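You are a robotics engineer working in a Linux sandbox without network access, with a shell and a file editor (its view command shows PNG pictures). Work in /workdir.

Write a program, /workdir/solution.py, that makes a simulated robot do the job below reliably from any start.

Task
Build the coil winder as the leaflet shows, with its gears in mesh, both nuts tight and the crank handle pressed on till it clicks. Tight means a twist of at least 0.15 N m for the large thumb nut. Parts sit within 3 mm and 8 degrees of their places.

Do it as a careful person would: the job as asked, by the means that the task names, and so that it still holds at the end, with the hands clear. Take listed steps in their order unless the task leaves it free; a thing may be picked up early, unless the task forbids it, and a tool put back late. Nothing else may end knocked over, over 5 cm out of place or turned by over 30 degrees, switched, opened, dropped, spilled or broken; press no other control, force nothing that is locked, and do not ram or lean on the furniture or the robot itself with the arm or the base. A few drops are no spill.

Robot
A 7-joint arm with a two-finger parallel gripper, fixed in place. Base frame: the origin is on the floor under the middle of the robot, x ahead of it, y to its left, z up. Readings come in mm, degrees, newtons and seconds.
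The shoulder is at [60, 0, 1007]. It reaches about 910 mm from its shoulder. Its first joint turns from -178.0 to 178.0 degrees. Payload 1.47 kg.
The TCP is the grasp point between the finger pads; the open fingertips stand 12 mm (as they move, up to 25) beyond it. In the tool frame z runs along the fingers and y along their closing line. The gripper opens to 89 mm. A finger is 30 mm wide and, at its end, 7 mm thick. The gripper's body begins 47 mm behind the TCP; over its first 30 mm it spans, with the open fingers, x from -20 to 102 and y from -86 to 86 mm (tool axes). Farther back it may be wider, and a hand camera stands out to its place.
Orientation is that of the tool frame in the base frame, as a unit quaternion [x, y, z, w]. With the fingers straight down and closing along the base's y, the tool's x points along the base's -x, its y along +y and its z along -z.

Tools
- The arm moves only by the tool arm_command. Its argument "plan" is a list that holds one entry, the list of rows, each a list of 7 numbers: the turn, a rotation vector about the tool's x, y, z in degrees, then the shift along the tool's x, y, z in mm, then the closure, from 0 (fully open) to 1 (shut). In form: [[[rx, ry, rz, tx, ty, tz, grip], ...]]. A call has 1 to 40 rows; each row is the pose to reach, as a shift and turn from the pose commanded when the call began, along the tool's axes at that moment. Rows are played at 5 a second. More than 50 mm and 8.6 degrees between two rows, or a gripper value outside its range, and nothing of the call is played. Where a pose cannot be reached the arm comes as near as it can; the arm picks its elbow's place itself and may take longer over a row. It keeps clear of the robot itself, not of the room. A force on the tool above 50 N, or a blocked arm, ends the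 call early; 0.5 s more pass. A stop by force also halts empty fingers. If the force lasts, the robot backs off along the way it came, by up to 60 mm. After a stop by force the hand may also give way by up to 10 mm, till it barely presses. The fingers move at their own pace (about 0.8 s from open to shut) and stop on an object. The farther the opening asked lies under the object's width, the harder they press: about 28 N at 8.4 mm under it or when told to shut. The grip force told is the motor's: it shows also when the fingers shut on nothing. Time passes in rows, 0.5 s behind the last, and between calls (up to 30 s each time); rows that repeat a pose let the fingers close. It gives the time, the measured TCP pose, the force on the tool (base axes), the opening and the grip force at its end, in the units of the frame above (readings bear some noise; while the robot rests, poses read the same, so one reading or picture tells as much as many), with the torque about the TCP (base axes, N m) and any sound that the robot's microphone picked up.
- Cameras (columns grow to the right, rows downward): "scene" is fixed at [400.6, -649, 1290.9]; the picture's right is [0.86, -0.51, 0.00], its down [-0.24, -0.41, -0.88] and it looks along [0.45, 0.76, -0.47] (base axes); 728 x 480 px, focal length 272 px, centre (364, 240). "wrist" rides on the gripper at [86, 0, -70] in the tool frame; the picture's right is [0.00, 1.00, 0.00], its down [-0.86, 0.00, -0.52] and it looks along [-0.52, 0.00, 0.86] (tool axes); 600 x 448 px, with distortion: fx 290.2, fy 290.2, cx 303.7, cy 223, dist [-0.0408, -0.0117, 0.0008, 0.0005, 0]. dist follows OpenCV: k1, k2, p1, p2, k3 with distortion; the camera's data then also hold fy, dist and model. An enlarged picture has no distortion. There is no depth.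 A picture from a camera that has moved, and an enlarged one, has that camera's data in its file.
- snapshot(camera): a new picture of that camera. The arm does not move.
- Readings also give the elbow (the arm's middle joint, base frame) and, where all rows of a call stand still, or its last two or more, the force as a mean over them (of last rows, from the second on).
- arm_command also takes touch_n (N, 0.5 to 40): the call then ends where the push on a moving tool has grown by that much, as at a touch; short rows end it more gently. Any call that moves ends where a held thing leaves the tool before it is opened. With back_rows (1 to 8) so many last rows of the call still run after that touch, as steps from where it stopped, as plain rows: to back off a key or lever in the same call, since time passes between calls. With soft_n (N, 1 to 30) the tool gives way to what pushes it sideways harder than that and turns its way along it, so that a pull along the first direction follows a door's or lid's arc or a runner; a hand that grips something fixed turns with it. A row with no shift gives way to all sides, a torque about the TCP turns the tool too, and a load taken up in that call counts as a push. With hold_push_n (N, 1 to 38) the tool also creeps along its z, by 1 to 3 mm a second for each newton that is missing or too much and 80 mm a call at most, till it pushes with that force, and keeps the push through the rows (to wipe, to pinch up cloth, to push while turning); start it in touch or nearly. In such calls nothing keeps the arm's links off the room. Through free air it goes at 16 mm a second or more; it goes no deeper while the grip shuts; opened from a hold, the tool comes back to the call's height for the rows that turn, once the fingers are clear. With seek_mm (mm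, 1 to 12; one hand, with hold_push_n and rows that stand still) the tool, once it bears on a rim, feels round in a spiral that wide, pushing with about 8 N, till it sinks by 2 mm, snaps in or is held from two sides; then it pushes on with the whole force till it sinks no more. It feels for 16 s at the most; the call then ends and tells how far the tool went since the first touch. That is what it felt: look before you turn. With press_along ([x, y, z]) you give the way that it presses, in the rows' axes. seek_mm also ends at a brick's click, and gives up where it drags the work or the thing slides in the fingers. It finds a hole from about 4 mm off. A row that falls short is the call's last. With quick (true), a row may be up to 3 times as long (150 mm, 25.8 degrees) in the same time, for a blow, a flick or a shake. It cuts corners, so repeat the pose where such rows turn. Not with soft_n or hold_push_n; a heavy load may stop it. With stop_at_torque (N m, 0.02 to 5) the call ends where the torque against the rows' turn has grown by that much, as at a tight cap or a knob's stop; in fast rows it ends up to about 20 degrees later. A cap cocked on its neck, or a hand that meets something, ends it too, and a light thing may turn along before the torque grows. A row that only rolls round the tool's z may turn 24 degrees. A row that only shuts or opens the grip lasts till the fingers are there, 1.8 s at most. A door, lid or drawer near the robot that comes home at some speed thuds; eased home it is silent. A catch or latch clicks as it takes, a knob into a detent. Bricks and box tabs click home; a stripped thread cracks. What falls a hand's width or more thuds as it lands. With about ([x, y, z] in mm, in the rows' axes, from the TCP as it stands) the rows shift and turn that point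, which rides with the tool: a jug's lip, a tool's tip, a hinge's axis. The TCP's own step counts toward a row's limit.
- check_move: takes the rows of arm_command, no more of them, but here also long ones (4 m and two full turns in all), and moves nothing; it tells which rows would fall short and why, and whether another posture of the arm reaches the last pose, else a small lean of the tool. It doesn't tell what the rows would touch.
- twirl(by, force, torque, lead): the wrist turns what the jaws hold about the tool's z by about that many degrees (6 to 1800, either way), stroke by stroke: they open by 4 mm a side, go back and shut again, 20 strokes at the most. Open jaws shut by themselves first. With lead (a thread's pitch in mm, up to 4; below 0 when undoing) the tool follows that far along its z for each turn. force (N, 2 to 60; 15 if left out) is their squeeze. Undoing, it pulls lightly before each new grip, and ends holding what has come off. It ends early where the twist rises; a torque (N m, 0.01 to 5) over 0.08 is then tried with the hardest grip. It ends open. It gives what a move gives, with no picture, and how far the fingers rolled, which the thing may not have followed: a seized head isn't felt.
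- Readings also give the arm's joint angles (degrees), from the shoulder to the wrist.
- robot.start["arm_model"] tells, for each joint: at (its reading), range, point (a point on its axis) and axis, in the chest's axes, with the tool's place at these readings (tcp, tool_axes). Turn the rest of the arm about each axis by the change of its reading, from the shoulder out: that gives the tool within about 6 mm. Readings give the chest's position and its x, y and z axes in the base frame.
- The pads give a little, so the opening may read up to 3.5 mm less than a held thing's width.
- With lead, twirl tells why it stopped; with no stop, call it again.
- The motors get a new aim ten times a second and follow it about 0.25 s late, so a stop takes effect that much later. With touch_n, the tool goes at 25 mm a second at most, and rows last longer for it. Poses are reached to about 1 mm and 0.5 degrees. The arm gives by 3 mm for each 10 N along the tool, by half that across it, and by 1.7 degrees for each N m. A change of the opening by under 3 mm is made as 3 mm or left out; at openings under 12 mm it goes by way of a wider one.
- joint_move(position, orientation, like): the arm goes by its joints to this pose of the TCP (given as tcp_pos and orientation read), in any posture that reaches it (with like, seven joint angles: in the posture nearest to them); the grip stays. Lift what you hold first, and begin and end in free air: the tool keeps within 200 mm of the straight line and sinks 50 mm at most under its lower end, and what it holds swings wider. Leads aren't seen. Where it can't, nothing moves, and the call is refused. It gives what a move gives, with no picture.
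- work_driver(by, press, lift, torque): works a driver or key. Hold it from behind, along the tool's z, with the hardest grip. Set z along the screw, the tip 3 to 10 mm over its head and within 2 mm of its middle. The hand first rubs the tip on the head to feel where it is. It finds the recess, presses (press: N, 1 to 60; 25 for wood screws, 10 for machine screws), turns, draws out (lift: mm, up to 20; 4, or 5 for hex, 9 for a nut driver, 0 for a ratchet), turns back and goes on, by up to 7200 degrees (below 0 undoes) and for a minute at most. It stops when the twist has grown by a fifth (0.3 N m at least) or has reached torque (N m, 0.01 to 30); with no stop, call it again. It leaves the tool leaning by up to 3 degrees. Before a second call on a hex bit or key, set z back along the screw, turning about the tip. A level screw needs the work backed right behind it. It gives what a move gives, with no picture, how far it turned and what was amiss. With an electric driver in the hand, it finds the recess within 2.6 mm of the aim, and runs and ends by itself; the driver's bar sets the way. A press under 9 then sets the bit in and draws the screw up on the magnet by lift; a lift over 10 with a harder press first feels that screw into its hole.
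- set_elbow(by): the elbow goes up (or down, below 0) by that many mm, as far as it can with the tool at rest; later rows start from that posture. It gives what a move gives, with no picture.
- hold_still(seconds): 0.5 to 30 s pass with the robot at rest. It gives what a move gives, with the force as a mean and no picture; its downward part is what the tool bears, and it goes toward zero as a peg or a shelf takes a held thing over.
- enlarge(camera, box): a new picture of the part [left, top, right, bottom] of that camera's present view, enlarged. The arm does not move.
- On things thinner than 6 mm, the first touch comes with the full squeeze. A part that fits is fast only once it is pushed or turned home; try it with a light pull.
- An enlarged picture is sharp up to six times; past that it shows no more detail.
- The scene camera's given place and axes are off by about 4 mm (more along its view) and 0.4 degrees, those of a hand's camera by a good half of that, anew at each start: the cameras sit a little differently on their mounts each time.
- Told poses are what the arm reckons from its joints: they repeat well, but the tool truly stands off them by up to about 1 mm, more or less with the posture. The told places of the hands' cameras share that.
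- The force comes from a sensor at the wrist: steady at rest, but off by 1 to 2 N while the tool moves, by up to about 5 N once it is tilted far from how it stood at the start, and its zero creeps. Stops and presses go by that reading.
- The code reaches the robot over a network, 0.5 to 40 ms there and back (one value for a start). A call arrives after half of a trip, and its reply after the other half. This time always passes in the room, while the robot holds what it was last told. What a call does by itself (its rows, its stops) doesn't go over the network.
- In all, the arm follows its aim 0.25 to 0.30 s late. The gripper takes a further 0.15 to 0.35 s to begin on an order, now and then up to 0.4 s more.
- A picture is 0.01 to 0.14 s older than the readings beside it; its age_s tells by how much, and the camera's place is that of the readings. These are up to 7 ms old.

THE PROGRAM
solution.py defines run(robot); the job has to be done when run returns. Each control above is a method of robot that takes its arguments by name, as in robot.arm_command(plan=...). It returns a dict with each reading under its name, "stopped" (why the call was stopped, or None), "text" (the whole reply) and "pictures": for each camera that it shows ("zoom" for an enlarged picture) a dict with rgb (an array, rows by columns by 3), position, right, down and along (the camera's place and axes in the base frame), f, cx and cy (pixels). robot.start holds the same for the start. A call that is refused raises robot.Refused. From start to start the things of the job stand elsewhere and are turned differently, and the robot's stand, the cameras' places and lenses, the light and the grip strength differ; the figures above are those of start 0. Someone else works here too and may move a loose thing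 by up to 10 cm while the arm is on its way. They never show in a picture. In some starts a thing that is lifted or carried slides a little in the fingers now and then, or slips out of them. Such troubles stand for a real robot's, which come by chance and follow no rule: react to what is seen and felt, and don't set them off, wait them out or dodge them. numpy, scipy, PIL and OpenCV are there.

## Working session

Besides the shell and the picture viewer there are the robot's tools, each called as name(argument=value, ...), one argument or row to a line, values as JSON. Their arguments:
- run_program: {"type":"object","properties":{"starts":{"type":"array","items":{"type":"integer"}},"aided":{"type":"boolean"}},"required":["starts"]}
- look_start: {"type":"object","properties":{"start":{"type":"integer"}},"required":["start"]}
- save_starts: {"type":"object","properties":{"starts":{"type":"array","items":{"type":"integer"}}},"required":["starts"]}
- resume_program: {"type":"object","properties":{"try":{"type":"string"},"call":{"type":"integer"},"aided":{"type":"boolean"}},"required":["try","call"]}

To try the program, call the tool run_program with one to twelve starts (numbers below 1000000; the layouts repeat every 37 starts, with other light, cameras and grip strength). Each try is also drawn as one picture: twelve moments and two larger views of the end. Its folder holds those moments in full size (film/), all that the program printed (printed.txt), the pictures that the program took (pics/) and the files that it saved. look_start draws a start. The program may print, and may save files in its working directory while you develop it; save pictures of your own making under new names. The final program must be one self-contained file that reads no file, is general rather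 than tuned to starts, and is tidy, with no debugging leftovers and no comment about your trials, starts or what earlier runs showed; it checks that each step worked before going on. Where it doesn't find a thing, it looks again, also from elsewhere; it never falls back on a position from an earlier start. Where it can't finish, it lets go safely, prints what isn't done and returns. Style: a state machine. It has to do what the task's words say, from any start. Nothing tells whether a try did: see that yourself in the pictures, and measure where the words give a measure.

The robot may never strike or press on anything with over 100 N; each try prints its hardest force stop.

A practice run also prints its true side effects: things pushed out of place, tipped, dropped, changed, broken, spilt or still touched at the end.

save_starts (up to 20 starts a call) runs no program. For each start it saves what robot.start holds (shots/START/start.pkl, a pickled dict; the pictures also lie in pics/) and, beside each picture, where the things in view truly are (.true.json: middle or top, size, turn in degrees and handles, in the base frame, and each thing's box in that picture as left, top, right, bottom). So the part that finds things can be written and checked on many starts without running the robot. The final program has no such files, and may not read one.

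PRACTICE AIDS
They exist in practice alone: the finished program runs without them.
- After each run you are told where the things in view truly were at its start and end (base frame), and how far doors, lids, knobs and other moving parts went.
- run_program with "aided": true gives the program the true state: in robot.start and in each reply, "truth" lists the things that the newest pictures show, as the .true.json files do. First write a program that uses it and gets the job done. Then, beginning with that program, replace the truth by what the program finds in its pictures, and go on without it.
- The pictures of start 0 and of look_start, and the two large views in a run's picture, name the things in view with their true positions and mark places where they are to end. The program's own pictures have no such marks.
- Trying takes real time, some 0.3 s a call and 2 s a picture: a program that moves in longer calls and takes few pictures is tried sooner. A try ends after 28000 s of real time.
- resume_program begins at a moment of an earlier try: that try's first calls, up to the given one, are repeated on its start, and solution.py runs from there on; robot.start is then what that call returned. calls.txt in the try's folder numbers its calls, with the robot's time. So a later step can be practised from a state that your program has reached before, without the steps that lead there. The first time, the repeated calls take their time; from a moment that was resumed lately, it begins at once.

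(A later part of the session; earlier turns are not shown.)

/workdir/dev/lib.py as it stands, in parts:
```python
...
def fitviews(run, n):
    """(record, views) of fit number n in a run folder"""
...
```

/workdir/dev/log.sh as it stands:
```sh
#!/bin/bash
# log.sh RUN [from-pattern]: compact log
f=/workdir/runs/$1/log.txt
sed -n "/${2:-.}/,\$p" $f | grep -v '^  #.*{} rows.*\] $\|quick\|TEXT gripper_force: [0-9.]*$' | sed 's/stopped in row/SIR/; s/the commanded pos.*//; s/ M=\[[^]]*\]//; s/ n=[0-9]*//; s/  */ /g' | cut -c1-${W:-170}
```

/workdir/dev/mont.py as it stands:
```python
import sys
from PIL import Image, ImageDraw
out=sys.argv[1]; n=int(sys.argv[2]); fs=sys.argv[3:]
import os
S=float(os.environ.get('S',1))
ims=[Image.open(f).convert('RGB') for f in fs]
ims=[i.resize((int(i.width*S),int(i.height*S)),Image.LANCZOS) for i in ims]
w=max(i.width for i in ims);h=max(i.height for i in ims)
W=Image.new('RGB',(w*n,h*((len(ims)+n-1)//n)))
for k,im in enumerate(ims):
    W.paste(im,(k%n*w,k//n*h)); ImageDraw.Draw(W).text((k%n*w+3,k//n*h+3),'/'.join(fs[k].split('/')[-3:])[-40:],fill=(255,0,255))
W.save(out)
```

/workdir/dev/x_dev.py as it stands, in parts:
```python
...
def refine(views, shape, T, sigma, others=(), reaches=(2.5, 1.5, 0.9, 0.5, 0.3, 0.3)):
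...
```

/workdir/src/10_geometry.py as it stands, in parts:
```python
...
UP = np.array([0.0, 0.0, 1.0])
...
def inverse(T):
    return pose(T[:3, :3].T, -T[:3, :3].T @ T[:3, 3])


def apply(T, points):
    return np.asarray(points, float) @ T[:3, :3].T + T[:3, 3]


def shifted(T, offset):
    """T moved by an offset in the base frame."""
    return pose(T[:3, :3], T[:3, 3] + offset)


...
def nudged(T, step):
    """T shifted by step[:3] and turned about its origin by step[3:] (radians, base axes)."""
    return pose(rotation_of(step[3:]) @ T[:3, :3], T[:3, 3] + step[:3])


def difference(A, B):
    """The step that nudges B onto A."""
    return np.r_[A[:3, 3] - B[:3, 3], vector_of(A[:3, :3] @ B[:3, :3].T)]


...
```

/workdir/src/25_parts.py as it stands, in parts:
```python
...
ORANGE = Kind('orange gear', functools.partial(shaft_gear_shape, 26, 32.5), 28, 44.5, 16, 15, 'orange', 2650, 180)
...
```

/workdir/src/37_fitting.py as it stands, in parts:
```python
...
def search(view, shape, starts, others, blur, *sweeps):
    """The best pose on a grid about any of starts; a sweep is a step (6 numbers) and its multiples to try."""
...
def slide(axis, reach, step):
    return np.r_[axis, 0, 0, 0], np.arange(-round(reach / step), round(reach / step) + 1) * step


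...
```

run_program(
  starts=[0,1,2,3,4,5,6,8],
  aided=true,
)

```text
start 0: the program ran to its end; ended at 19 s after 12 calls; force stops 0; side effects: none; picture: runs/023_start0/film.png
truly, at the start (base frame, mm): winder base middle [541.0, 340.0, 755.0], turned -95.0 degrees; orange crank gear middle [422.0, 670.0, 752.0], turned 165.0 degrees; teal double gear middle [399.0, 553.0, 741.0], turned -129.0 degrees; purple riser middle [455.0, 275.0, 736.0], turned -110.0 degrees; yellow spindle gear middle [490.0, 525.0, 746.0], turned -139.0 degrees; walnut top plate middle [597.0, 82.0, 745.0], turned -97.0 degrees; white pillar middle [452.0, 204.0, 743.0], turned -170.0 degrees; red hand wheel middle [427.0, 393.0, 743.0], turned -80.0 degrees; blue bobbin middle [372.0, 97.0, 746.0], turned -13.0 degrees; large thumb nut middle [552.0, 492.0, 737.0], turned 25.0 degrees; large thumb nut middle [480.0, 30.0, 737.0], turned -6.0 degrees; black crank handle middle [495.0, 167.0, 739.0], turned -103.0 degrees
truly, at the end (base frame, mm): winder base middle [541.0, 340.0, 755.0], turned -95.0 degrees; orange crank gear middle [422.0, 670.0, 752.0], turned 165.0 degrees; teal double gear middle [399.0, 553.0, 741.0], turned -129.0 degrees; yellow spindle gear middle [490.0, 525.0, 746.0], turned -139.0 degrees; walnut top plate middle [597.0, 82.0, 745.0], turned -97.0 degrees; white pillar middle [452.0, 204.0, 743.0], turned -170.0 degrees; white pillar middle [635.0, 557.0, 743.0], turned -35.0 degrees; red hand wheel middle [427.0, 393.0, 743.0], turned -80.0 degrees; blue bobbin middle [372.0, 97.0, 746.0], turned -13.0 degrees; large thumb nut middle [552.0, 492.0, 737.0], turned 25.0 degrees; large thumb nut middle [480.0, 30.0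, 737.0], turned -6.0 degrees; black crank handle middle [495.0, 167.0, 739.0], turned -103.0 degrees; winder leaflet middle [769.0, 540.0, 863.0], turned -90.0 degrees
EXC KeyError('tcp_pos') call 12

start 1: the program ran to its end; ended at 177 s after 113 calls; force stops 0; side effects: cw pinion is still touched; picture: runs/023_start1/film.png
truly, at the start (base frame, mm): winder base middle [510.0, 204.0, 755.0], turned -123.0 degrees; orange crank gear middle [187.0, 451.0, 752.0], turned 42.0 degrees; teal double gear middle [444.0, 320.0, 741.0], turned 26.0 degrees; purple riser middle [329.0, 507.0, 736.0], turned -166.0 degrees; yellow spindle gear middle [315.0, 455.0, 746.0], turned -113.0 degrees; walnut top plate middle [729.0, 125.0, 745.0], turned -41.0 degrees; white pillar middle [333.0, 343.0, 743.0], turned 89.0 degrees; white pillar middle [516.0, 378.0, 743.0], turned -94.0 degrees; red hand wheel middle [642.0, 94.0, 743.0], turned 139.0 degrees; blue bobbin middle [570.0, 39.0, 746.0], turned -63.0 degrees; large thumb nut middle [422.0, 406.0, 737.0], turned -16.0 degrees; large thumb nut middle [600.0, -47.0, 737.0], turned 169.0 degrees; black crank handle middle [702.0, 49.0, 739.0], turned 118.0 degrees; winder leaflet middle [512.0, 572.0, 863.0], turned -46.0 degrees
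truly, at the end (base frame, mm): winder base middle [510.0, 203.0, 755.0], turned -124.0 degrees; orange crank gear middle [531.0, 235.0, 766.0], turned -3.0 degrees; teal double gear middle [509.0, 203.0, 754.0], turned 35.0 degrees; purple riser middle [489.0, 171.0, 750.0], turned 90.0 degrees; yellow spindle gear middle [454.0, 112.0, 819.0], turned -108.0 degrees; walnut top plate middle [729.0, 125.0, 745.0], turned -41.0 degrees; white pillar middle [333.0, 343.0, 743.0], turned 89.0 degrees; white pillar middle [516.0, 378.0, 743.0], turned -94.0 degrees; red hand wheel middle [642.0, 94.0, 743.0], turned 139.0 degrees; blue bobbin middle [570.0, 39.0, 746.0], turned -63.0 degrees; large thumb nut middle [422.0, 406.0, 737.0], turned -16.0 degrees; large thumb nut middle [600.0, -47.0, 737.0], turned 169.0 degrees; black crank handle middle [702.0, 49.0, 739.0], turned 118.0 degrees; plate rest middle [729.0, 125.0, 736.0], turned -41.0 degrees; turntable leaflet middle [818.0, 273.0, 863.0], turned 135.0 degrees
setback: the base is not seen where it was
setback: the base is not seen where it was
setback: the base is not seen where it was
setback: the base is not seen where it was
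setback: the base is not seen where it was

start 2: the program ran to its end; ended at 1025 s after 566 calls; force stops 0; side effects: none; picture: runs/023_start2/film.png
truly, at the start (base frame, mm): winder base middle [568.0, 217.0, 755.0], turned -96.0 degrees; orange crank gear middle [490.0, 407.0, 752.0], turned -112.0 degrees; teal double gear middle [601.0, 541.0, 741.0], turned -33.0 degrees; purple riser middle [365.0, 396.0, 736.0], turned 142.0 degrees; yellow spindle gear middle [407.0, 272.0, 746.0], turned 169.0 degrees; walnut top plate middle [597.0, -22.0, 745.0], turned -81.0 degrees; white pillar middle [450.0, 99.0, 743.0], turned -8.0 degrees; white pillar middle [411.0, 533.0, 743.0], turned 82.0 degrees; red hand wheel middle [498.0, -87.0, 743.0], turned 30.0 degrees; blue bobbin middle [390.0, -179.0, 746.0], turned -79.0 degrees; large thumb nut middle [452.0, 192.0, 737.0], turned 28.0 degrees; large thumb nut middle [414.0, -72.0, 737.0], turned 174.0 degrees; black crank handle middle [500.0, -3.0, 739.0], turned -127.0 degrees
truly, at the end (base frame, mm): winder base middle [568.0, 217.0, 755.0], turned -96.0 degrees; orange crank gear middle [572.0, 255.0, 766.0], turned -99.0 degrees; teal double gear middle [567.0, 217.0, 754.0], turned -34.0 degrees; walnut top plate middle [567.0, 217.0, 771.0], turned 84.0 degrees; white pillar middle [559.0, 129.0, 755.0], turned 16.0 degrees; red hand wheel middle [572.0, 255.0, 789.0], turned 81.0 degrees; blue bobbin middle [564.0, 179.0, 792.0], turned 44.0 degrees; large thumb nut middle [559.0, 129.0, 780.0], turned -44.0 degrees; black crank handle middle [568.0, 266.0, 801.0], turned -93.0 degrees; stepper driver middle [591.0, -466.0, 749.0], turned -90.0 degrees;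 stepper driver middle [591.0, -422.0, 749.0], turned -90.0 degrees; green terminal plug middle [539.0, -480.0, 747.0], turned -90.0 degrees; green terminal plug middle [539.0, -440.0, 747.0], turned -90.0 degrees; stepper driver middle [591.0, -378.0, 749.0], turned -90.0 degrees; yellow relay middle [539.0, -400.0, 750.0], turned -90.0 degrees; grey parts caddy middle [565.0, -400.0, 737.0], turned -90.0 degrees
setback: the handle does not click

start 3: the program ran to its end; ended at 526 s after 303 calls; force stops 0; side effects: none; picture: runs/023_start3/film.png
truly, at the start (base frame, mm): winder base middle [689.0, 324.0, 755.0], turned -79.0 degrees; orange crank gear middle [562.0, 124.0, 752.0], turned -146.0 degrees; teal double gear middle [676.0, 527.0, 741.0], turned -73.0 degrees; purple riser middle [543.0, 461.0, 736.0], turned 35.0 degrees; yellow spindle gear middle [569.0, 307.0, 746.0], turned 150.0 degrees; walnut top plate middle [710.0, 89.0, 745.0], turned -85.0 degrees; white pillar middle [482.0, 301.0, 743.0], turned 54.0 degrees; white pillar middle [596.0, 377.0, 743.0], turned 85.0 degrees; red hand wheel middle [476.0, 375.0, 743.0], turned 0.0 degrees; blue bobbin middle [493.0, 217.0, 746.0], turned -9.0 degrees; large thumb nut middle [544.0, -44.0, 737.0], turned -127.0 degrees; large thumb nut middle [677.0, -69.0, 737.0], turned 32.0 degrees; black crank handle middle [590.0, 200.0, 739.0], turned -145.0 degrees
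truly, at the end (base frame, mm): winder base middle [689.0, 324.0, 755.0], turned -79.0 degrees; orange crank gear middle [681.0, 362.0, 766.0], turned -78.0 degrees; teal double gear middle [689.0, 324.0, 754.0], turned 10.0 degrees; yellow spindle gear middle [696.0, 287.0, 772.0], turned -151.0 degrees; walnut top plate middle [710.0, 89.0, 745.0], turned -85.0 degrees; white pillar middle [672.0, 410.0, 755.0], turned 146.0 degrees; white pillar middle [589.0, 372.0, 739.0], turned 128.0 degrees; red hand wheel middle [476.0, 375.0, 743.0], turned 0.0 degrees; blue bobbin middle [493.0, 217.0, 746.0], turned -9.0 degrees; large thumb nut middle [544.0, -44.0, 737.0], turned -127.0 degrees; large thumb nut middle [677.0, -69.0, 737.0], turned 32.0 degrees; black crank handle middle [590.0, 200.0, 739.0], turned -145.0 degrees; nylon standoff middle [520.0, -345.0, 736.0], turned -90.0 degrees; nylon standoff middle [520.0, -300.0, 736.0], turned -90.0 degrees; nylon standoff middle [520.0, -390.0, 736.0], turned -90.0 degrees; nylon standoff middle [520.0, -255.0, 736.0], turned -90.0 degrees
setback: the arm stopped on its way: stopped in row 7: the held thing left the tool; the commanded p

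start 4: the program ran to its end; ended at 342 s after 213 calls; force stops 0; side effects: cw plate is still touched; picture: runs/023_start4/film.png
truly, at the start (base frame, mm): winder base middle [471.0, 269.0, 755.0], turned 141.0 degrees; orange crank gear middle [359.0, 578.0, 752.0], turned -33.0 degrees; teal double gear middle [448.0, 440.0, 741.0], turned -159.0 degrees; purple riser middle [551.0, 460.0, 736.0], turned 40.0 degrees; yellow spindle gear middle [488.0, 565.0, 746.0], turned 47.0 degrees; walnut top plate middle [569.0, -50.0, 745.0], turned -81.0 degrees; white pillar middle [570.0, 538.0, 743.0], turned -88.0 degrees; white pillar middle [590.0, 460.0, 743.0], turned 68.0 degrees; red hand wheel middle [480.0, -56.0, 743.0], turned 86.0 degrees; blue bobbin middle [354.0, -37.0, 746.0], turned 87.0 degrees; large thumb nut middle [321.0, 134.0, 737.0], turned 94.0 degrees; large thumb nut middle [298.0, 236.0, 737.0], turned -25.0 degrees; black crank handle middle [330.0, 78.0, 739.0], turned 102.0 degrees; winder leaflet middle [719.0, 440.0, 863.0], turned -90.0 degrees
truly, at the end (base frame, mm): winder base middle [470.0, 268.0, 755.0], turned 141.0 degrees; orange crank gear middle [500.0, 244.0, 766.0], turned -39.0 degrees; teal double gear middle [470.0, 268.0, 754.0], turned 111.0 degrees; yellow spindle gear middle [441.0, 292.0, 772.0], turned 27.0 degrees; walnut top plate middle [470.0, 323.0, 806.0], turned -39.0 degrees; white pillar middle [402.0, 323.0, 755.0], turned 123.0 degrees; white pillar middle [539.0, 212.0, 755.0], turned 19.0 degrees; red hand wheel middle [480.0, -56.0, 743.0], turned 86.0 degrees; blue bobbin middle [354.0, -37.0, 746.0], turned 87.0 degrees; large thumb nut middle [321.0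, 134.0, 737.0], turned 94.0 degrees; large thumb nut middle [298.0, 236.0, 737.0], turned -25.0 degrees; black crank handle middle [330.0, 78.0, 739.0], turned 102.0 degrees; winder leaflet middle [719.0, 440.0, 863.0], turned -90.0 degrees; plate rest middle [569.0, -50.0, 736.0], turned -81.0 degrees; turntable leaflet middle [728.0, 16.0, 863.0], turned 90.0 degrees
setback: the yellow gear stops 10.7 mm over its seat
setback: the arm stopped on its way: stopped in row 2: the arm was blocked (hand on something outsid
setback: the fingers met something on their way to the plate
setback: the base is not seen where it was
setback: the base is not seen where it was
setback: the base is not seen where it was

start 5: the program ran to its end; ended at 950 s after 588 calls; force stops 0; side effects: none; picture: runs/023_start5/film.png
truly, at the start (base frame, mm): winder base middle [580.0, 352.0, 755.0], turned 153.0 degrees; orange crank gear middle [385.0, 549.0, 752.0], turned 37.0 degrees; teal double gear middle [298.0, 595.0, 741.0], turned -47.0 degrees; purple riser middle [334.0, 421.0, 736.0], turned 171.0 degrees; yellow spindle gear middle [408.0, 262.0, 746.0], turned -20.0 degrees; walnut top plate middle [782.0, 209.0, 745.0], turned -42.0 degrees; white pillar middle [521.0, 266.0, 743.0], turned -65.0 degrees; white pillar middle [431.0, 355.0, 743.0], turned -110.0 degrees; red hand wheel middle [748.0, -24.0, 743.0], turned -29.0 degrees; blue bobbin middle [531.0, 117.0, 746.0], turned 135.0 degrees; large thumb nut middle [629.0, 86.0, 737.0], turned 55.0 degrees; large thumb nut middle [694.0, 149.0, 737.0], turned 33.0 degrees; black crank handle middle [661.0, 11.0, 739.0], turned 14.0 degrees
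truly, at the end (base frame, mm): winder base middle [580.0, 352.0, 755.0], turned 153.0 degrees; orange crank gear middle [614.0, 335.0, 766.0], turned -25.0 degrees; teal double gear middle [580.0, 352.0, 754.0], turned -148.0 degrees; walnut top plate middle [580.0, 352.0, 771.0], turned -27.0 degrees; red hand wheel middle [614.0, 335.0, 789.0], turned -25.0 degrees; blue bobbin middle [546.0, 370.0, 792.0], turned 52.0 degrees; black crank handle middle [632.0, 327.0, 803.0], turned -9.0 degrees
setback: the arm stopped on its way: stopped in row 20: the held thing left the tool; the commanded 
setback: the handle does not click

start 6: the program ran to its end; ended at 485 s after 292 calls; force stops 0; side effects: cw nut1 is still touched; picture: runs/023_start6/film.png
truly, at the start (base frame, mm): winder base middle [275.0, 387.0, 755.0], turned -48.0 degrees; orange crank gear middle [358.0, 451.0, 752.0], turned -91.0 degrees; teal double gear middle [64.0, 538.0, 741.0], turned -126.0 degrees; purple riser middle [209.0, 578.0, 736.0], turned -107.0 degrees; yellow spindle gear middle [114.0, 677.0, 746.0], turned 103.0 degrees; walnut top plate middle [558.0, 312.0, 745.0], turned -47.0 degrees; white pillar middle [266.0, 550.0, 743.0], turned 18.0 degrees; white pillar middle [174.0, 652.0, 743.0], turned 93.0 degrees; red hand wheel middle [547.0, 38.0, 743.0], turned -54.0 degrees; blue bobbin middle [437.0, 421.0, 746.0], turned 46.0 degrees; large thumb nut middle [451.0, 260.0, 737.0], turned 95.0 degrees; large thumb nut middle [456.0, 67.0, 737.0], turned 85.0 degrees; black crank handle middle [560.0, 207.0, 739.0], turned -106.0 degrees
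truly, at the end (base frame, mm): winder base middle [274.0, 385.0, 755.0], turned -48.0 degrees; orange crank gear middle [248.0, 413.0, 766.0], turned -107.0 degrees; teal double gear middle [274.0, 385.0, 754.0], turned -98.0 degrees; yellow spindle gear middle [300.0, 356.0, 772.0], turned 121.0 degrees; walnut top plate middle [273.0, 385.0, 771.0], turned 132.0 degrees; white pillar middle [334.0, 320.0, 755.0], turned 26.0 degrees; red hand wheel middle [547.0, 38.0, 743.0], turned -54.0 degrees; blue bobbin middle [437.0, 421.0, 746.0], turned 46.0 degrees; large thumb nut middle [215.0, 450.0, 780.0], turned -89.0 degrees; large thumb nut middle [404.0, 321.0, 811.0], turned -91.0 degrees; black crank handle middle [560.0, 207.0, 739.0], turned -106.0 degrees; plate rest middle [558.0, 312.0, 736.0], turned -47.0 degrees; turntable leaflet middle [676.0, 415.0, 863.0], turned 135.0 degrees; winder leaflet middle [374.0, 713.0, 863.0], turned -45.0 degrees; red fuse middle [713.0, 49.0, 747.0], turned -45.0 degrees; stepper driver middle [760.0, 76.0, 749.0], turned -45.0 degrees
setback: the base is not seen where it was
setback: the base is not seen where it was
setback: the base is not seen where it was
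setback: the base is not seen where it was
setback: the base is not seen where it was

start 8: the program ran to its end; ended at 113 s after 66 calls; force stops 0; side effects: cw big is still touched; picture: runs/023_start8/film.png
truly, at the start (base frame, mm): winder base middle [564.0, 415.0, 755.0], turned 81.0 degrees; orange crank gear middle [508.0, 668.0, 752.0], turned -97.0 degrees; teal double gear middle [603.0, 605.0, 741.0], turned -173.0 degrees; purple riser middle [374.0, 353.0, 736.0], turned -51.0 degrees; yellow spindle gear middle [388.0, 549.0, 746.0], turned 126.0 degrees; walnut top plate middle [617.0, 45.0, 745.0], turned -85.0 degrees; white pillar middle [535.0, 224.0, 743.0], turned -174.0 degrees; white pillar middle [423.0, 341.0, 743.0], turned -128.0 degrees; red hand wheel middle [407.0, 250.0, 743.0], turned 15.0 degrees; blue bobbin middle [449.0, 71.0, 746.0], turned -30.0 degrees; large thumb nut middle [513.0, 14.0, 737.0], turned -145.0 degrees; large thumb nut middle [470.0, 302.0, 737.0], turned -89.0 degrees; black crank handle middle [492.0, 213.0, 739.0], turned -128.0 degrees
truly, at the end (base frame, mm): winder base middle [564.0, 415.0, 755.0], turned 81.0 degrees; orange crank gear middle [522.0, 317.0, 823.0], turned -101.0 degrees; teal double gear middle [603.0, 605.0, 741.0], turned -173.0 degrees; purple riser middle [374.0, 353.0, 736.0], turned -51.0 degrees; yellow spindle gear middle [388.0, 549.0, 746.0], turned 126.0 degrees; walnut top plate middle [617.0, 45.0, 745.0], turned -85.0 degrees; white pillar middle [535.0, 224.0, 743.0], turned -174.0 degrees; white pillar middle [423.0, 341.0, 743.0], turned -128.0 degrees; red hand wheel middle [407.0, 250.0, 743.0], turned 15.0 degrees; blue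 bobbin middle [449.0, 71.0, 746.0], turned -30.0 degrees; large thumb nut middle [513.0, 14.0, 737.0], turned -145.0 degrees; large thumb nut middle [470.0, 302.0, 737.0], turned -89.0 degrees; black crank handle middle [492.0, 213.0, 739.0], turned -128.0 degrees; plate rest middle [617.0, 45.0, 736.0], turned -85.0 degrees; winder leaflet middle [769.0, 540.0, 863.0], turned -90.0 degrees; turntable leaflet middle [771.0, 115.0, 863.0], turned 90.0 degrees
setback: the orange gear is not seen between the fingers
setback: the orange gear is not seen between the fingers
setback: the orange gear is not seen between the fingers
setback: the orange gear is not seen between the fingers
setback: the orange gear is not seen between the fingers
```

```bash
cd /workdir; dev/log.sh 023_start1 'aim the yellow' | head -12; echo; dev/log.sh 023_start4 'aim the top plate' | head -8; echo; dev/log.sh 023_start6 'aim the nut at the yellow' | head -6; echo;  dev/log.sh 023_start8 | tail -22 | head -12; for s in 2 5; do dev/log.sh 023_start$s 'insert the handle' | head -24; done
```

```text
== call 94 t=162.3 aim the yellow gear on the riser
 fit031 fit_held q=0.78 d=[-0.03 0.03 0.02 0.08 0.06 -0.04] at=[455.27 112.33 802.5 ] yaw=11.8 tilt=0.2
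 fit032 measure_place q=0.26 d=[-0.36 -0.92 0. 0. -0. 0. ] at=[510.76 204.32 730.05] yaw=-123.7 tilt=0.0
SETBACK the base is not seen where it was
== call 97 t=166.9 recover the yellow gear on the riser
== call 98 t=168.0 aim the yellow gear on the riser
 fit033 fit_held q=0.79 d=[-0.01 0.02 -0. 0.05 0.03 -0.01] at=[455.14 112.45 802.51] yaw=11.8 tilt=0.2
 fit034 measure_place q=0.22 d=[-0.4 -0.85 0. 0. -0. 0. ] at=[510.72 204.38 730.05] yaw=-123.7 tilt=0.0
SETBACK the base is not seen where it was
== call 101 t=169.4 recover the yellow gear on the riser
== call 102 t=170.5 aim the yellow gear on the riser
 fit035 fit_held q=0.78 d=[ 0.01 -0.05 -0.03 -0.04 -0.05 0.02] at=[455.09 112.66 802.58] yaw=12.3 tilt=0.5

== call 193 t=332.1 aim the top plate
 fit061 fit_held q=0.96 d=[-0.02 -0.1 0.07 -0.46 0.32 -0.05] at=[470.2 322.87 803.53] yaw=141.0 tilt=0.4
 fit062 measure_place q=0.25 d=[-0.07 -0.08 0.01 -0. -0. -0.14] at=[471.05 269.01 730.01] yaw=140.9 tilt=0.0
SETBACK the base is not seen where it was
== call 199 t=336.7 recover the top plate
== call 200 t=337.9 aim the top plate
 fit063 fit_held q=0.96 d=[ 0.01 -0. -0. -0.12 0.08 0.02] at=[470.25 322.95 802.34] yaw=141.0 tilt=0.6
 fit064 measure_place q=0.28 d=[-0.04 0.15 -0.02 -0. 0. -0.16] at=[471.08 269.23 729.98] yaw=140.9 tilt=0.0

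== call 272 t=465.9 aim the nut at the yellow end
 fit071 fit_held q=0.75 d=[ 0.18 -0.1 -0.18 -0.47 -0.28 0. ] at=[406.19 320.95 802.55] yaw=-175.8 tilt=0.4
 fit072 measure_place q=0.12 d=[-0.22 -0.08 -0. 0. -0. -0. ] at=[274.74 386.45 730.03] yaw=-47.3 tilt=0.0
SETBACK the base is not seen where it was
== call 276 t=475.6 recover the nut at the yellow end
== call 277 t=476.6 aim the nut at the yellow end

 fit013 fit_turned q=0.30 d=[ 0.27 -0.57 0.1 -0.59 -0.25 1.13] at=[524.65 320.61 808.52] yaw=80.8 tilt=6.5
SETBACK the orange gear is not seen between the fingers
== call 54 t=99.5 recover the orange gear on its pin
== call 55 t=101.3 aim the orange gear on its pin
 fit014 fit_held q=0.23 d=[-0.05 -0.23 0.21 -0.63 0.49 0.19] at=[522.64 317.59 796.52] yaw=81.3 tilt=0.8
 fit015 fit_turned q=0.29 d=[ 0.16 -0.24 0.34 -0.55 -0.01 0.51] at=[524.51 320.97 808.65] yaw=80.2 tilt=6.5
SETBACK the orange gear is not seen between the fingers
== call 57 t=102.7 recover the orange gear on its pin
== call 58 t=104.6 aim the orange gear on its pin
 fit016 fit_held q=0.22 d=[-0.35 -0.2 0.19 -0.63 0.82 -0.31] at=[521.41 316.96 796.39] yaw=80.8 tilt=1.1
 fit017 fit_turned q=0.34 d=[ 0.28 -0.79 0.03 -0.79 -0.24 1.77] at=[523.7 319.74 808.23] yaw=81.4 tilt=6.6
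SETBACK the orange gear is not seen between the fingers
== call 436 t=781.9 insert the handle on the wheel
 #437 {'touch_n': 5} rows=27 t=784.9 p=[566.7, 263.0, 840.7] F=[0.3, 0.7, 0.6] w=17.2 q=[33, 74, -34, 25, -147, -85, 125] 
left 21.193943957313422
 #438 {'hold_push_n': 10, 'seek_mm': 3} rows=2 t=803.2 p=[567.6, 266.6, 818.6] F=[-2.0, -0.3, 7.9] w=17.2 q=[35, 75, -43, 28, -139, -83, 123] 
left -0.9066155515536138
== call 438 t=803.2 release the handle on the wheel
== call 440 t=806.5 press the handle on the wheel
 #442 {'touch_n': 5} rows=15 t=809.6 p=[567.1, 266.8, 850.7] F=[0.3, 0.5, 0.7] w=0.0 q=[35, 74, -50, 25, -131, -88, 120] 
press [0.2 0.4 0.6] [-6.82 -6.47 11.35]
press [0.7 0.6 0.7] [-5.82 -4.47 11.45]
press [0.3 0.4 0.6] [-4.52 -3.37 11.75]
press [0. 0.5 0.7] [-3.92 -2.77 11.05]
press [0.3 0.3 0.6] [-3.72 -2.17 10.05]
press [0.2 0.4 0.7] [-2.22 -0.97 7.65]
press [0.2 0.4 0.6] [-2.22 -0.47 8.05]
press [0.2 0.6 0.6] [-1.32 -0.97 5.85]
press [-0.2 0.5 0.7] [-1.82 -0.17 4.15]
SETBACK the handle does not click
== call 452 t=822.2 recover the handle on the wheel
 #455 hold_still {'seconds': 2} rows= t=827.2 p=[572.4, 273.9, 858.8] F=[0.2, 0.6, 0.6] w=26.8 q=[38, 80, -88, 26, -95, -95, 116] 
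 TEXT mean force: [0.25, 0.55, 0.55] | gripper_force: 0.2
== call 456 t=827.2 locate the handle on the wheel
 #458 set_elbow {'by': 150} rows= t=833.7 p=[475.5, -53.9, 854.9] F=[0.3, 0.5, 0.7] w=32.0 q=[20, 30, -38, 102, -157, -55, 153] 
 TEXT gripper_force: 0.0 | out of reach, approached as far as the arm can: row 1
== call 545 t=871.2 insert the handle on the wheel
 #546 {'touch_n': 5} rows=13 t=874.4 p=[632.5, 326.8, 819.7] F=[-0.6, 0.3, 2.4] w=17.2 q=[48, 50, -27, 73, 23, 62, 45] 
left 0.5099696046145255
== call 546 t=874.4 release the handle on the wheel
== call 548 t=877.2 press the handle on the wheel
 #550 {'touch_n': 5} rows=16 t=883.2 p=[632.9, 325.9, 839.9] F=[0.7, 0.1, 3.2] w=0.0 q=[50, 49, -31, 73, 25, 65, 57] 
press [ 1.1 -0.4 5.6] [ 1.14 -0.24 1.06]
 TRUTH red hand wheel [615.0, 335.0, 789.0] yaw -24.0 tilt 4
press [ 1.6 -0.7 7.9] [ 1.14 -0.24 0.96]
press [ 2.2 -1.3 10. ] [ 0.94 -0.14 0.96]
press [ 3.1 -1.3 11.9] [ 0.74 -0.14 0.96]
press [ 3.5 -1.7 14. ] [ 0.64 -0.04 0.86]
press [ 3.9 -1.8 15.1] [ 0.64 -0.14 1.06]
press [ 4.8 -1.8 17.2] [ 0.84 -0.24 0.86]
press [ 5. -2.3 19.3] [ 0.74 -0.14 0.86]
press [ 4.9 -2.6 21.4] [ 1.14 -0.14 0.66]
SETBACK the handle does not click
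== call 560 t=898.5 recover the handle on the wheel
 #563 hold_still {'seconds': 2} rows= t=903.5 p=[625.5, 328.1, 863.7] F=[-0.2, 0.3, -0.9] w=26.7 q=[50, 46, -31, 73, 24, 67, 58] 
 TEXT mean force: [-0.16, 0.31, -0.84] | gripper_force: 0.1
== call 564 t=903.5 locate the handle on the wheel
== call 564 t=903.5 survey the handle on the wheel
== call 580 t=932.7 locate the handle on the wheel
 #583 set_elbow {'by': 150} rows= t=946.6 p=[-24.0, 651.0, 847.8] F=[0.3, 0.8, -0.8] w=32.3 q=[95, 43, 3, 74, -2, 62, 8] 
```

```bash
cd /workdir && for s in 2 3 4 5 6 8; do echo "--- $s"; W=150 dev/log.sh 023_start$s | grep -B2 -A5 'left the tool\|heard' | grep -v '^==.*next_step' | head -14; done; echo; dev/log.sh 023_start8 'locate the orange' | head -16
```

```text
--- 2
--- 3
 fit043 pick q=0.90 d=[-0.13 0.03 -0.1 0. -0. 0. ] at=[596.22 377.27 729.93] yaw=-0.0 tilt=0.0
 TRUTH white pillar [589.0, 372.0, 739.0] yaw 128.0 tilt 90
 #140 {} rows=7 t=225.9 p=[594.3, 374.1, 830.3] F=[-0.3, 0.1, 0.2] w=0.0 q=[24, 37, 12, 93, -6, 40, -13] SIR 7: the held thing left the tool; 
SETBACK the arm stopped on its way: SIR 7: the held thing left the tool; 
== call 140 t=225.9 recover the pillar at the orange end
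 #143 hold_still {'seconds': 2} rows= t=230.8 p=[594.5, 374.1, 830.5] F=[-0.4, 0.0, 0.2] w=26.8 q=[24, 37, 12, 93, -6, 40, -13] 
 TEXT mean force: [-0.37, 0.09, 0.2] | gripper_force: 0.0
== call 144 t=230.8 locate the pillar at the orange end
 fit044 fit_standing q=0.82 d=[-0.4 -0.2 0.13 0. 0. -0. ] at=[482.49 300.73 730.13] yaw=0.0 tilt=0.0
--- 4
--- 5
== call 493 t=772.4 set_down the handle on the wheel
 TRUTH black crank handle [731.0, 8.0, 742.0] yaw 53.0 tilt 76
 #494 {} rows=25 t=776.8 p=[657.0, 45.9, 858.0] F=[0.6, 0.7, -1.0] w=0.0 q=[-10, 46, 23, 69, -15, 83, 9] SIR 20: the held thing left the tool; 
SETBACK the arm stopped on its way: SIR 20: the held thing left the tool; 
== call 494 t=776.8 recover the handle on the wheel
 TRUTH black crank handle [758.0, -3.0, 743.0] yaw 20.0 tilt 0
 #497 hold_still {'seconds': 2} rows= t=781.8 p=[657.0, 45.7, 858.0] F=[0.5, 0.5, -0.8] w=26.7 q=[-10, 46, 23, 69, -15, 83, 9] 
 TEXT mean force: [0.55, 0.53, -0.9] | gripper_force: 0.0
== call 498 t=781.8 locate the handle on the wheel
--- 6
--- 8

== call 24 t=52.7 locate the orange gear on its pin
 fit005 fit_turned q=0.96 d=[ 0.17 0.03 -0.18 0. 0. 0.72] at=[507.83 668.47 729.82] yaw=83.2 tilt=0.0
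== call 27 t=60.7 pick the orange gear on its pin
 #29 {'touch_n': 6} rows=14 t=66.0 p=[503.6, 663.1, 774.3] F=[0.0, 0.2, 0.1] w=30.4 q=[56, 67, 1, 54, -5, 34, 6] 
 fit006 pick q=0.91 d=[ 0.51 0.05 0.02 0. 0. -0.01] at=[508.35 668.51 729.85] yaw=83.2 tilt=0.0
 fit007 fit_held q=0.94 d=[ 0.2 -0.37 -0.37 -0.02 0.05 -0.13] at=[507.91 668.63 794.86] yaw=83.1 tilt=0.1
== call 34 t=70.8 set_down the orange gear on its pin
 fit008 fit_held q=0.97 d=[ 0.03 -0.02 0.02 0. -0.02 0.01] at=[459.21 536.8 795.73] yaw=49.8 tilt=0.1
 #37 {'touch_n': 6} rows=13 t=76.8 p=[451.6, 534.1, 777.5] F=[-0.1, 0.0, -0.2] w=16.1 q=[74, 42, -20, 100, -7, 20, 47] 
 #38 {'touch_n': 2} rows=8 t=79.0 p=[452.4, 534.7, 773.4] F=[-0.2, 0.1, 0.7] w=16.1 q=[74, 43, -20, 100, -7, 20, 47] SIR 8: the force on the tool changed by as much as wa
== call 41 t=82.4 locate the orange gear on its pin
 fit009 fit_turned q=0.95 d=[ 0.01 0.09 -0.29 0. 0. 0.45] at=[458.75 537.31 729.71] yaw=50.0 tilt=0.0
== call 44 t=85.1 pick the orange gear on its pin
 #46 {'touch_n': 6} rows=14 t=90.7 p=[458.6, 537.3, 769.5] F=[0.0, -0.4, 0.3] w=29.5 q=[56, 53, -4, 71, 4, 56, 21] 
 fit010 pick q=0.90 d=[ 0.26 -0.46 0.17 0. 0. 0.11] at=[459.01 536.85 729.87] yaw=50.1 tilt=0.0
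 fit011 fit_held q=0.89 d=[ 0.2 -0.32 -0.03 0.24 0.06 -0.28] at=[458.8 537.3 795.47] yaw=49.8 tilt=0.2
```

```bash
cd /workdir && W=190 dev/log.sh 023_start4 'locate the yellow' | sed -n '1,200p' | grep -v 'pillar\|TRUTH' | awk '/pillar/{next} {print}' | head -22; W=200 dev/log.sh 023_start4 'locate the top plate' | head -24; grep -h twists runs/023_start*/log.txt | grep -v '^twists \[[^]]\{0,18\}\]' | cut -c1-200
```

```text
== call 85 t=156.1 locate the yellow gear on the riser
 fit027 fit_turned q=0.11 d=[-0.14 -0.15 -0.01 -0. 0. -2.19] at=[618.99 360.84 729.99] yaw=-14.2 tilt=0.0
 fit028 fit_turned q=0.11 d=[-0.15 0.06 -0.04 -0. 0. -0.84] at=[618.98 361.04 729.96] yaw=15.7 tilt=0.0
== call 88 t=158.8 locate the yellow gear on the riser
 fit029 fit_turned q=0.75 d=[ 0.16 0.1 0.12 0. -0. 0.95] at=[488.5 565.43 730.12] yaw=-12.5 tilt=0.0
 fit030 fit_turned q=0.74 d=[ 0.16 0.1 0.12 0. -0. 2.44] at=[488.5 565.43 730.12] yaw=47.4 tilt=0.0
== call 91 t=162.4 pick the yellow gear on the riser
 #93 {'touch_n': 6} rows=13 t=167.3 p=[487.5, 565.7, 767.8] F=[-0.1, 0.0, 0.1] w=29.5 q=[50, 61, 7, 58, -10, 59, 41] 
 fit031 pick q=0.76 d=[-0.73 -0.11 -0.24 -0. -0. -0.14] at=[487.77 565.31 729.88] yaw=-12.7 tilt=0.0
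 fit032 fit_held q=0.82 d=[-0.21 -0.03 -0.37 -0.14 -0.13 0.2 ] at=[487.67 565.13 795. ] yaw=-12.5 tilt=0.2
== call 97 t=170.6 aim the yellow gear on the riser
 fit033 fit_held q=0.80 d=[-0.53 0.09 -0.32 0.13 0.38 -0.14] at=[371.2 293.3 801.96] yaw=-33.1 tilt=0.6
 fit034 measure_place q=0.98 d=[-0.24 -0.42 -0. 0. -0. 0. ] at=[470.88 268.66 730. ] yaw=141.0 tilt=0.0
 fit035 fit_turned q=1.00 d=[ 0.17 -0.09 0.18 -0. -0. -0.03] at=[471.05 268.58 743.18] yaw=-69.3 tilt=0.0
 fit036 fit_held q=0.79 d=[-0.1 0.02 -0.07 0.02 0.05 0. ] at=[441.36 292.52 781.61] yaw=-33.4 tilt=0.1
== call 104 t=177.5 insert the yellow gear on the riser
 #105 {'touch_n': 5} rows=17 t=179.2 p=[440.9, 292.5, 812.6] F=[0.1, -0.2, -0.1] w=16.0 q=[37, 14, 2, 129, -6, 34, 46] SIR 6: the force on the tool changed by as much as was asked; 
left 18.6057041572692
 #106 {'hold_push_n': 10, 'seek_mm': 3} rows=2 t=182.0 p=[441.0, 292.9, 804.7] F=[0.7, 0.9, -0.2] w=16.0 q=[37, 15, 1, 129, -7, 33, 48] SIR 2: it sank and bears again, or is held from two si
 TEXT mean force: [-1.49, -1.01, 6.51] | gripper_force: 27.9 | the tool went since the first touch: [-0.8, 0.1, -7.8]
left 10.707048894862623
SETBACK the yellow gear stops 10.7 mm over its seat
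== call 163 t=269.1 locate the top plate
 #165 set_elbow {'by': 150} rows= t=275.6 p=[557.6, -48.0, 830.9] F=[-0.4, -0.2, 0.1] w=50.0 q=[-46, 20, 41, 153, 8, -34, -22] 
 TEXT gripper_force: 0.1 | out of reach, approached as far as the arm can: row 1
 fit056 fit_standing q=0.98 d=[ 0.53 -0.73 -0.06 -0. -0. -0.08] at=[570.26 -50.61 741.94] yaw=99.4 tilt=0.0
== call 166 t=275.6 pick the top plate
 #168 {'touch_n': 6} rows=14 t=286.9 p=[572.3, -32.1, 775.3] F=[-0.3, -0.2, 0.1] w=50.0 q=[-10, 51, 24, 80, 142, -56, -71] 
 #170 {} rows=2 t=288.8 p=[572.5, -31.3, 774.7] F=[0.0, -0.3, 0.1] w=50.0 q=[-11, 51, 25, 80, 142, -56, -71] SIR 2: the arm was blocked (hand on something outside); 
 TEXT gripper_force: 0.1 | the wrist leant on something, up to 54 N | hardest press of base, trunk or arm so far: 54 N | stops so far: 1
SETBACK the arm stopped on its way: SIR 2: the arm was blocked (hand on something outside); 
== call 170 t=288.8 recover the top plate
 #173 hold_still {'seconds': 2} rows= t=294.1 p=[572.3, -31.6, 828.8] F=[-0.2, -0.2, 0.2] w=50.0 q=[-13, 47, 28, 79, 143, -62, -74] 
 TEXT mean force: [-0.22, -0.28, 0.21] | gripper_force: 0.1 | hardest press of base, trunk or arm so far: 54 N | stops so far: 1
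== call 174 t=294.1 locate the top plate
 fit057 fit_standing q=0.96 d=[ 0.45 0.72 -0.04 -0. -0. -0.09] at=[570.18 -50.67 741.96] yaw=99.4 tilt=0.0
== call 176 t=299.3 pick the top plate
 #178 {'touch_n': 6} rows=13 t=308.2 p=[568.7, -38.9, 772.2] F=[-0.3, -0.2, -0.1] w=50.0 q=[-6, 50, 19, 81, 142, -56, -70] SIR 13: the arm was blocked; 
 TEXT gripper_force: 0.1 | the wrist leant on something, up to 19 N | hardest press of base, trunk or arm so far: 54 N | stops so far: 2
SETBACK the fingers met something on their way to the plate
== call 178 t=308.2 recover the top plate
 #181 hold_still {'seconds': 2} rows= t=313.6 p=[568.0, -38.8, 830.7] F=[-0.3, -0.2, 0.0] w=50.0 q=[-8, 45, 22, 80, 144, -62, -73] 
 TEXT mean force: [-0.31, -0.17, 0.09] | gripper_force: 0.0 | hardest press of base, trunk or arm so far: 54 N | stops so far: 2
== call 182 t=313.6 locate the top plate
 fit058 fit_standing q=0.98 d=[ 0.73 0.72 -0.06 -0. -0. -0.09] at=[570.45 -50.67 741.94] yaw=99.4 tilt=0.0
== call 184 t=318.8 pick the top plate
twists [0.07 0.08 0.14 0.17 0.21 0.24]
twists [0.13 0.16 0.23 0.24]
```

```bash
cd /workdir && dev/log.sh 023_start8 'call 5[0-3]' | head -6; grep '^  #5[0-4]' runs/023_start8/log.txt | cut -c1-150; S=0.7 python3 dev/mont.py /tmp/m.png 3 runs/023_start8/fit011* runs/023_start8/fit013* runs/023_start1/fit032* runs/023_start6/fit072* runs/023_start4/fit036* runs/023_start4/fit035*; grep -h '^  #' runs/023_start2/log.txt | awk -F'q=' '{split($2,a,/[][, ]+/); if (a[7]<12 || a[6]>90 || a[6]<-90) print}' | head -5 | cut -c1-170; grep '^  #16[0-5]' runs/023_start4/log.txt | cut -c1-170
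```

```text
== call 52 t=96.2 aim the orange gear on its pin
 fit012 fit_held q=0.19 d=[-0.35 -0.22 0.14 -0.57 0.77 -0.24] at=[522.36 317.58 796.56] yaw=80.9 tilt=1.0
 fit013 fit_turned q=0.30 d=[ 0.27 -0.57 0.1 -0.59 -0.25 1.13] at=[524.65 320.61 808.52] yaw=80.8 tilt=6.5
SETBACK the orange gear is not seen between the fingers
== call 54 t=99.5 recover the orange gear on its pin
== call 55 t=101.3 aim the orange gear on its pin
  #50  {} rows=2 t=94.2 p=[458.6, 537.1, 769.5] F=[0.0, -0.2, 0.0] M=[0.04, 0.01, 0.0] w=16.1 q=[56, 53, -4, 71, 4, 56, 21] 
  #51  {} rows=7 t=96.2 p=[458.5, 537.5, 835.1] F=[-0.1, 0.0, -0.3] M=[-0.01, -0.01, 0.0] w=16.1 q=[56, 48, -4, 69, 4, 64, 22] 
  #53  {} rows=13 t=99.5 p=[522.4, 317.9, 836.2] F=[-0.1, 0.1, -0.3] M=[-0.01, -0.01, 0.01] w=16.1 q=[38, 26, -4, 105, 2, 50, -28] 
  #412  {} rows=28 t=751.0 p=[504.5, -59.6, 822.7] F=[-0.4, 0.8, -1.0] M=[-0.08, -0.17, -0.07] w=18.0 q=[-15, 3, 10, 155, -170, 40, 175] 
  #414  {'touch_n': 6} rows=13 t=754.2 p=[504.4, -59.7, 761.4] F=[-0.1, 0.6, -1.0] M=[-0.06, -0.16, -0.05] w=18.0 q=[-15, 18, 9, 154, -171, 53, 175] 
  #415  {'touch_n': 2} rows=8 t=756.2 p=[504.3, -59.5, 757.6] F=[-0.3, 0.6, -0.6] M=[-0.07, -0.19, -0.05] w=18.0 q=[-15, 18, 9, 154, -172, 54, 175] stopped in row 8: the 
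  #416  {} rows=2 t=757.6 p=[504.3, -59.4, 757.6] F=[-0.2, 0.7, -1.1] M=[-0.08, -0.18, -0.07] w=31.6 q=[-15, 18, 9, 154, -171, 54, 175] 
  #417  {} rows=7 t=759.5 p=[503.4, -58.8, 823.0] F=[-0.4, 0.7, -1.3] M=[-0.08, -0.21, -0.07] w=31.6 q=[-15, 3, 10, 155, -170, 41, 174] 
  #160  {'touch_n': 5} rows=29 t=265.7 p=[405.1, 326.0, 777.5] F=[-1.1, -1.1, 3.8] M=[0.02, 0.01, 0.0] w=17.6 q=[30, 25, 14, 117, -7, 49, 7] 
  #161  {} rows=2 t=267.5 p=[405.0, 325.8, 777.5] F=[0.0, -0.3, -0.1] M=[0.03, 0.0, 0.01] w=26.7 q=[30, 25, 14, 117, -7, 49, 7] 
  #162  {} rows=5 t=269.1 p=[404.9, 325.4, 820.4] F=[-0.1, -0.5, 0.0] M=[0.06, -0.01, 0.0] w=26.7 q=[29, 20, 15, 116, -5, 55, 6] 
  #164  {} rows=21 t=274.2 p=[557.6, -48.1, 830.7] F=[-0.2, -0.3, 0.0] M=[0.02, -0.09, 0.04] w=50.0 q=[-66, 36, 69, 150, 36, -40, -56] 
  #165 set_elbow {'by': 150} rows= t=275.6 p=[557.6, -48.0, 830.9] F=[-0.4, -0.2, 0.1] M=[0.01, -0.09, 0.04] w=50.0 q=[-46, 20, 41, 153, 8, -34, -22] 
```

View /tmp/m.png

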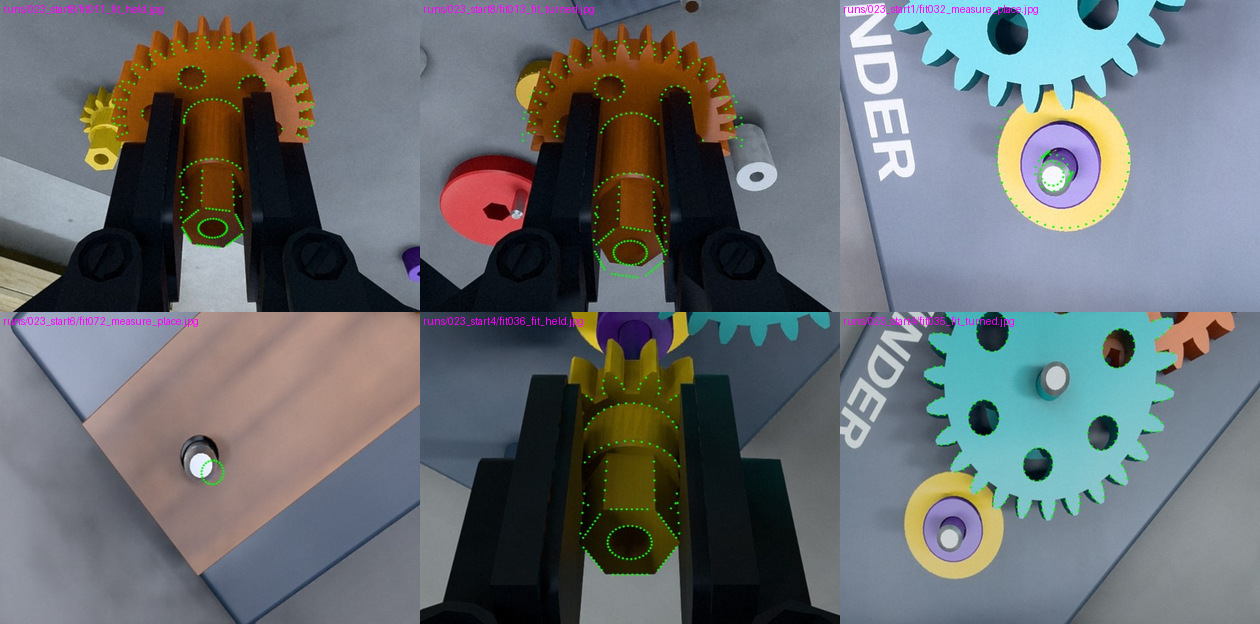

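```bash
cd /workdir && cat > /tmp/s.py <<'P'
exec(open('/workdir/dev/lib.py').read())
import time
rec,vs=fitviews('023_start8',12); T=rec['prior']; v=vs[0]; across=v.tool[:3,1]
t=time.time()
res=[]
for sw in range(-24,25,4):
    T0=nudged(T,np.r_[0,0,0,np.radians(across*sw)]); mid=apply(T,(0,0,25)); T0=shifted(T0,mid-apply(T0,(0,0,25)))
    T1=search(v,ORANGE.shape,[T0],(),0.7,slide(np.cross(UP,across),10,0.7),slide(UP,10,0.7))
    f=refine([v],ORANGE.shape,T1,(3,3,3,5,5,5))
    d=difference(f.T,T); print(sw,round(f.quality,2),apply(inverse(v.tool),apply(f.T,(0,0,25)))-apply(inverse(v.tool),mid),np.degrees(d[3:])@v.tool[:3,:3])
print(time.time()-t)
P
python3 /tmp/s.py; dev/log.sh 023_start4 'SETBACK the yellow' | sed -n '3,12p'; grep -h 'fit_held' runs/023_start*/log.txt | awk '{split($3,a,"="); if (a[2]<0.6) print FILENAME, $0}' | cut -c1-140 | head -20; grep -h fit_held runs/023_start*/log.txt | python3 -c "
import sys,re
for l in sys.stdin:
    d=[float(x) for x in re.search(r'd=\[(.*?)\]',l).group(1).split()]
    if max(map(abs,d[:3]))>1.0 or max(map(abs,d[3:5]))>1.5: print(l[:130].rstrip())"
```

```text
-24 0.26 [ 6.03 -0.09 -7.15] [  0.44 -24.43   1.12]
-20 0.24 [ 6.7   0.05 -1.62] [  0.11 -19.39   0.79]
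-16 0.27 [ 6.83 -0.04 -3.53] [  0.68 -15.13   1.1 ]
-12 0.86 [-0.02  0.02 -4.5 ] [ 0.02 -0.14  1.11]
-8 0.86 [-0.02  0.03 -4.5 ] [ 0.01 -0.13  1.1 ]
-4 0.86 [-0.03  0.03 -4.49] [ 0.01 -0.12  1.1 ]
0 0.86 [-0.04  0.03 -4.48] [ 0.01 -0.11  1.1 ]
4 0.86 [-0.05  0.03 -4.47] [ 0.01 -0.1   1.1 ]
8 0.86 [-0.05  0.03 -4.47] [ 0.01 -0.09  1.1 ]
12 0.34 [ 0.12  0.11 -3.8 ] [-0.34  7.89  0.62]
16 0.3 [ 0.5   0.38 -3.34] [-1.28 11.45 -0.25]
20 0.22 [-1.47 -0.03 -2.36] [ 1.85 18.63  1.57]
24 0.22 [ 2.12  0.57 -5.88] [-0.87 20.82 -1.6 ]
0.6481826305389404
== call 107 t=183.5 aim the yellow gear on the riser
 fit037 fit_held q=0.82 d=[-1.1 0.09 0.29 0.35 4.33 0.35] at=[370.16 292.62 802.82] yaw=-33.0 tilt=4.4
 fit038 measure_place q=0.97 d=[-0.13 -0.54 -0.01 0. -0. 0. ] at=[470.99 268.55 729.99] yaw=141.0 tilt=0.0
 fit039 fit_turned q=1.00 d=[ 0.2 -0.04 0.15 -0. -0. 0.04] at=[471.2 268.51 743.14] yaw=-69.3 tilt=0.0
 fit040 fit_held q=0.78 d=[-0.07 -0.02 0.09 -0.04 0.26 -0.12] at=[440.69 292.1 782.16] yaw=-33.4 tilt=0.2
== call 114 t=188.3 insert the yellow gear on the riser
 #115 {'touch_n': 5} rows=17 t=189.8 p=[439.1, 292.6, 812.1] F=[-0.2, -0.3, 0.2] w=16.0 q=[37, 12, 2, 132, -13, 30, 54] SIR 5: the force on the tool changed by as much as
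left 18.51350377625306
 #116 {'hold_push_n': 10, 'seek_mm': 3} rows=2 t=193.4 p=[438.4, 292.4, 793.1] F=[-0.4, -0.4, 0.8] w=16.0 q=[38, 15, 1, 133, -15, 26, 55] SIR 2: it sank and bears again, 
 TEXT mean force: [-1.52, -1.27, 5.17] | gripper_force: 28.2 | the tool went since the first touch: [-0.7, -0.3, -18.9]
-  fit029 fit_held q=0.24 n=270 d=[ 0.62  0.48 -0.62  0.77 -1.65  1.17] at=[688.94 324.13 781.56] yaw=-168.4 tilt=2.0
-  fit025 fit_held q=0.07 n=270 d=[-0.22 -0.03  0.36 -0.33  1.13 -0.66] at=[579.69 351.89 781.81] yaw=33.2 tilt=1.3
-  fit092 fit_held q=0.53 n=131 d=[-0.04 -0.12 -0.3  -0.7  -0.02 -0.  ] at=[674.64  14.45 802.53] yaw=162.6 tilt=86.9
-  fit022 fit_held q=0.10 n=271 d=[ 0.04  0.08 -0.45  0.51 -0.03 -0.03] at=[309.18 325.72 802.65] yaw=82.3 tilt=0.4
-  fit035 fit_held q=0.19 n=149 d=[-0.03  0.06  0.17 -0.19  0.02  1.05] at=[300.78 358.93 782.17] yaw=62.2 tilt=0.3
-  fit012 fit_held q=0.19 n=245 d=[-0.35 -0.22  0.14 -0.57  0.77 -0.24] at=[522.36 317.58 796.56] yaw=80.9 tilt=1.0
-  fit014 fit_held q=0.23 n=248 d=[-0.05 -0.23  0.21 -0.63  0.49  0.19] at=[522.64 317.59 796.52] yaw=81.3 tilt=0.8
-  fit016 fit_held q=0.22 n=244 d=[-0.35 -0.2   0.19 -0.63  0.82 -0.31] at=[521.41 316.96 796.39] yaw=80.8 tilt=1.1
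-  fit018 fit_held q=0.20 n=250 d=[-0.1  -0.28  0.11 -0.54  0.48  0.2 ] at=[521.7  316.89 796.15] yaw=80.8 tilt=0.8
-  fit020 fit_held q=0.19 n=246 d=[-0.17 -0.2   0.19 -0.66  0.66 -0.01] at=[521.64 316.96 796.22] yaw=80.6 tilt=1.0
 fit093 fit_held q=0.72 n=125 d=[-0.01  0.03 -0.04 -0.78  1.67  0.  ] at=[518.63 -30.52 803.02] yaw=-99.2 tilt=87.2
 fit098 fit_held q=0.89 n=102 d=[ 0.13  0.25  0.08  0.96 -2.11 -0.  ] at=[516.29 -31.25 803.87] yaw=-29.2 tilt=86.9
 fit029 fit_held q=0.24 n=270 d=[ 0.62  0.48 -0.62  0.77 -1.65  1.17] at=[688.94 324.13 781.56] yaw=-168.4 tilt=2.0
 fit014 fit_held q=0.84 n=101 d=[ 1.32 -0.08 -0.35 -0.06 -0.33 -0.  ] at=[553.5  459.73 794.36] yaw=0.3 tilt=0.3
 fit037 fit_held q=0.82 n=150 d=[-1.1   0.09  0.29  0.35  4.33  0.35] at=[370.16 292.62 802.82] yaw=-33.0 tilt=4.4
```

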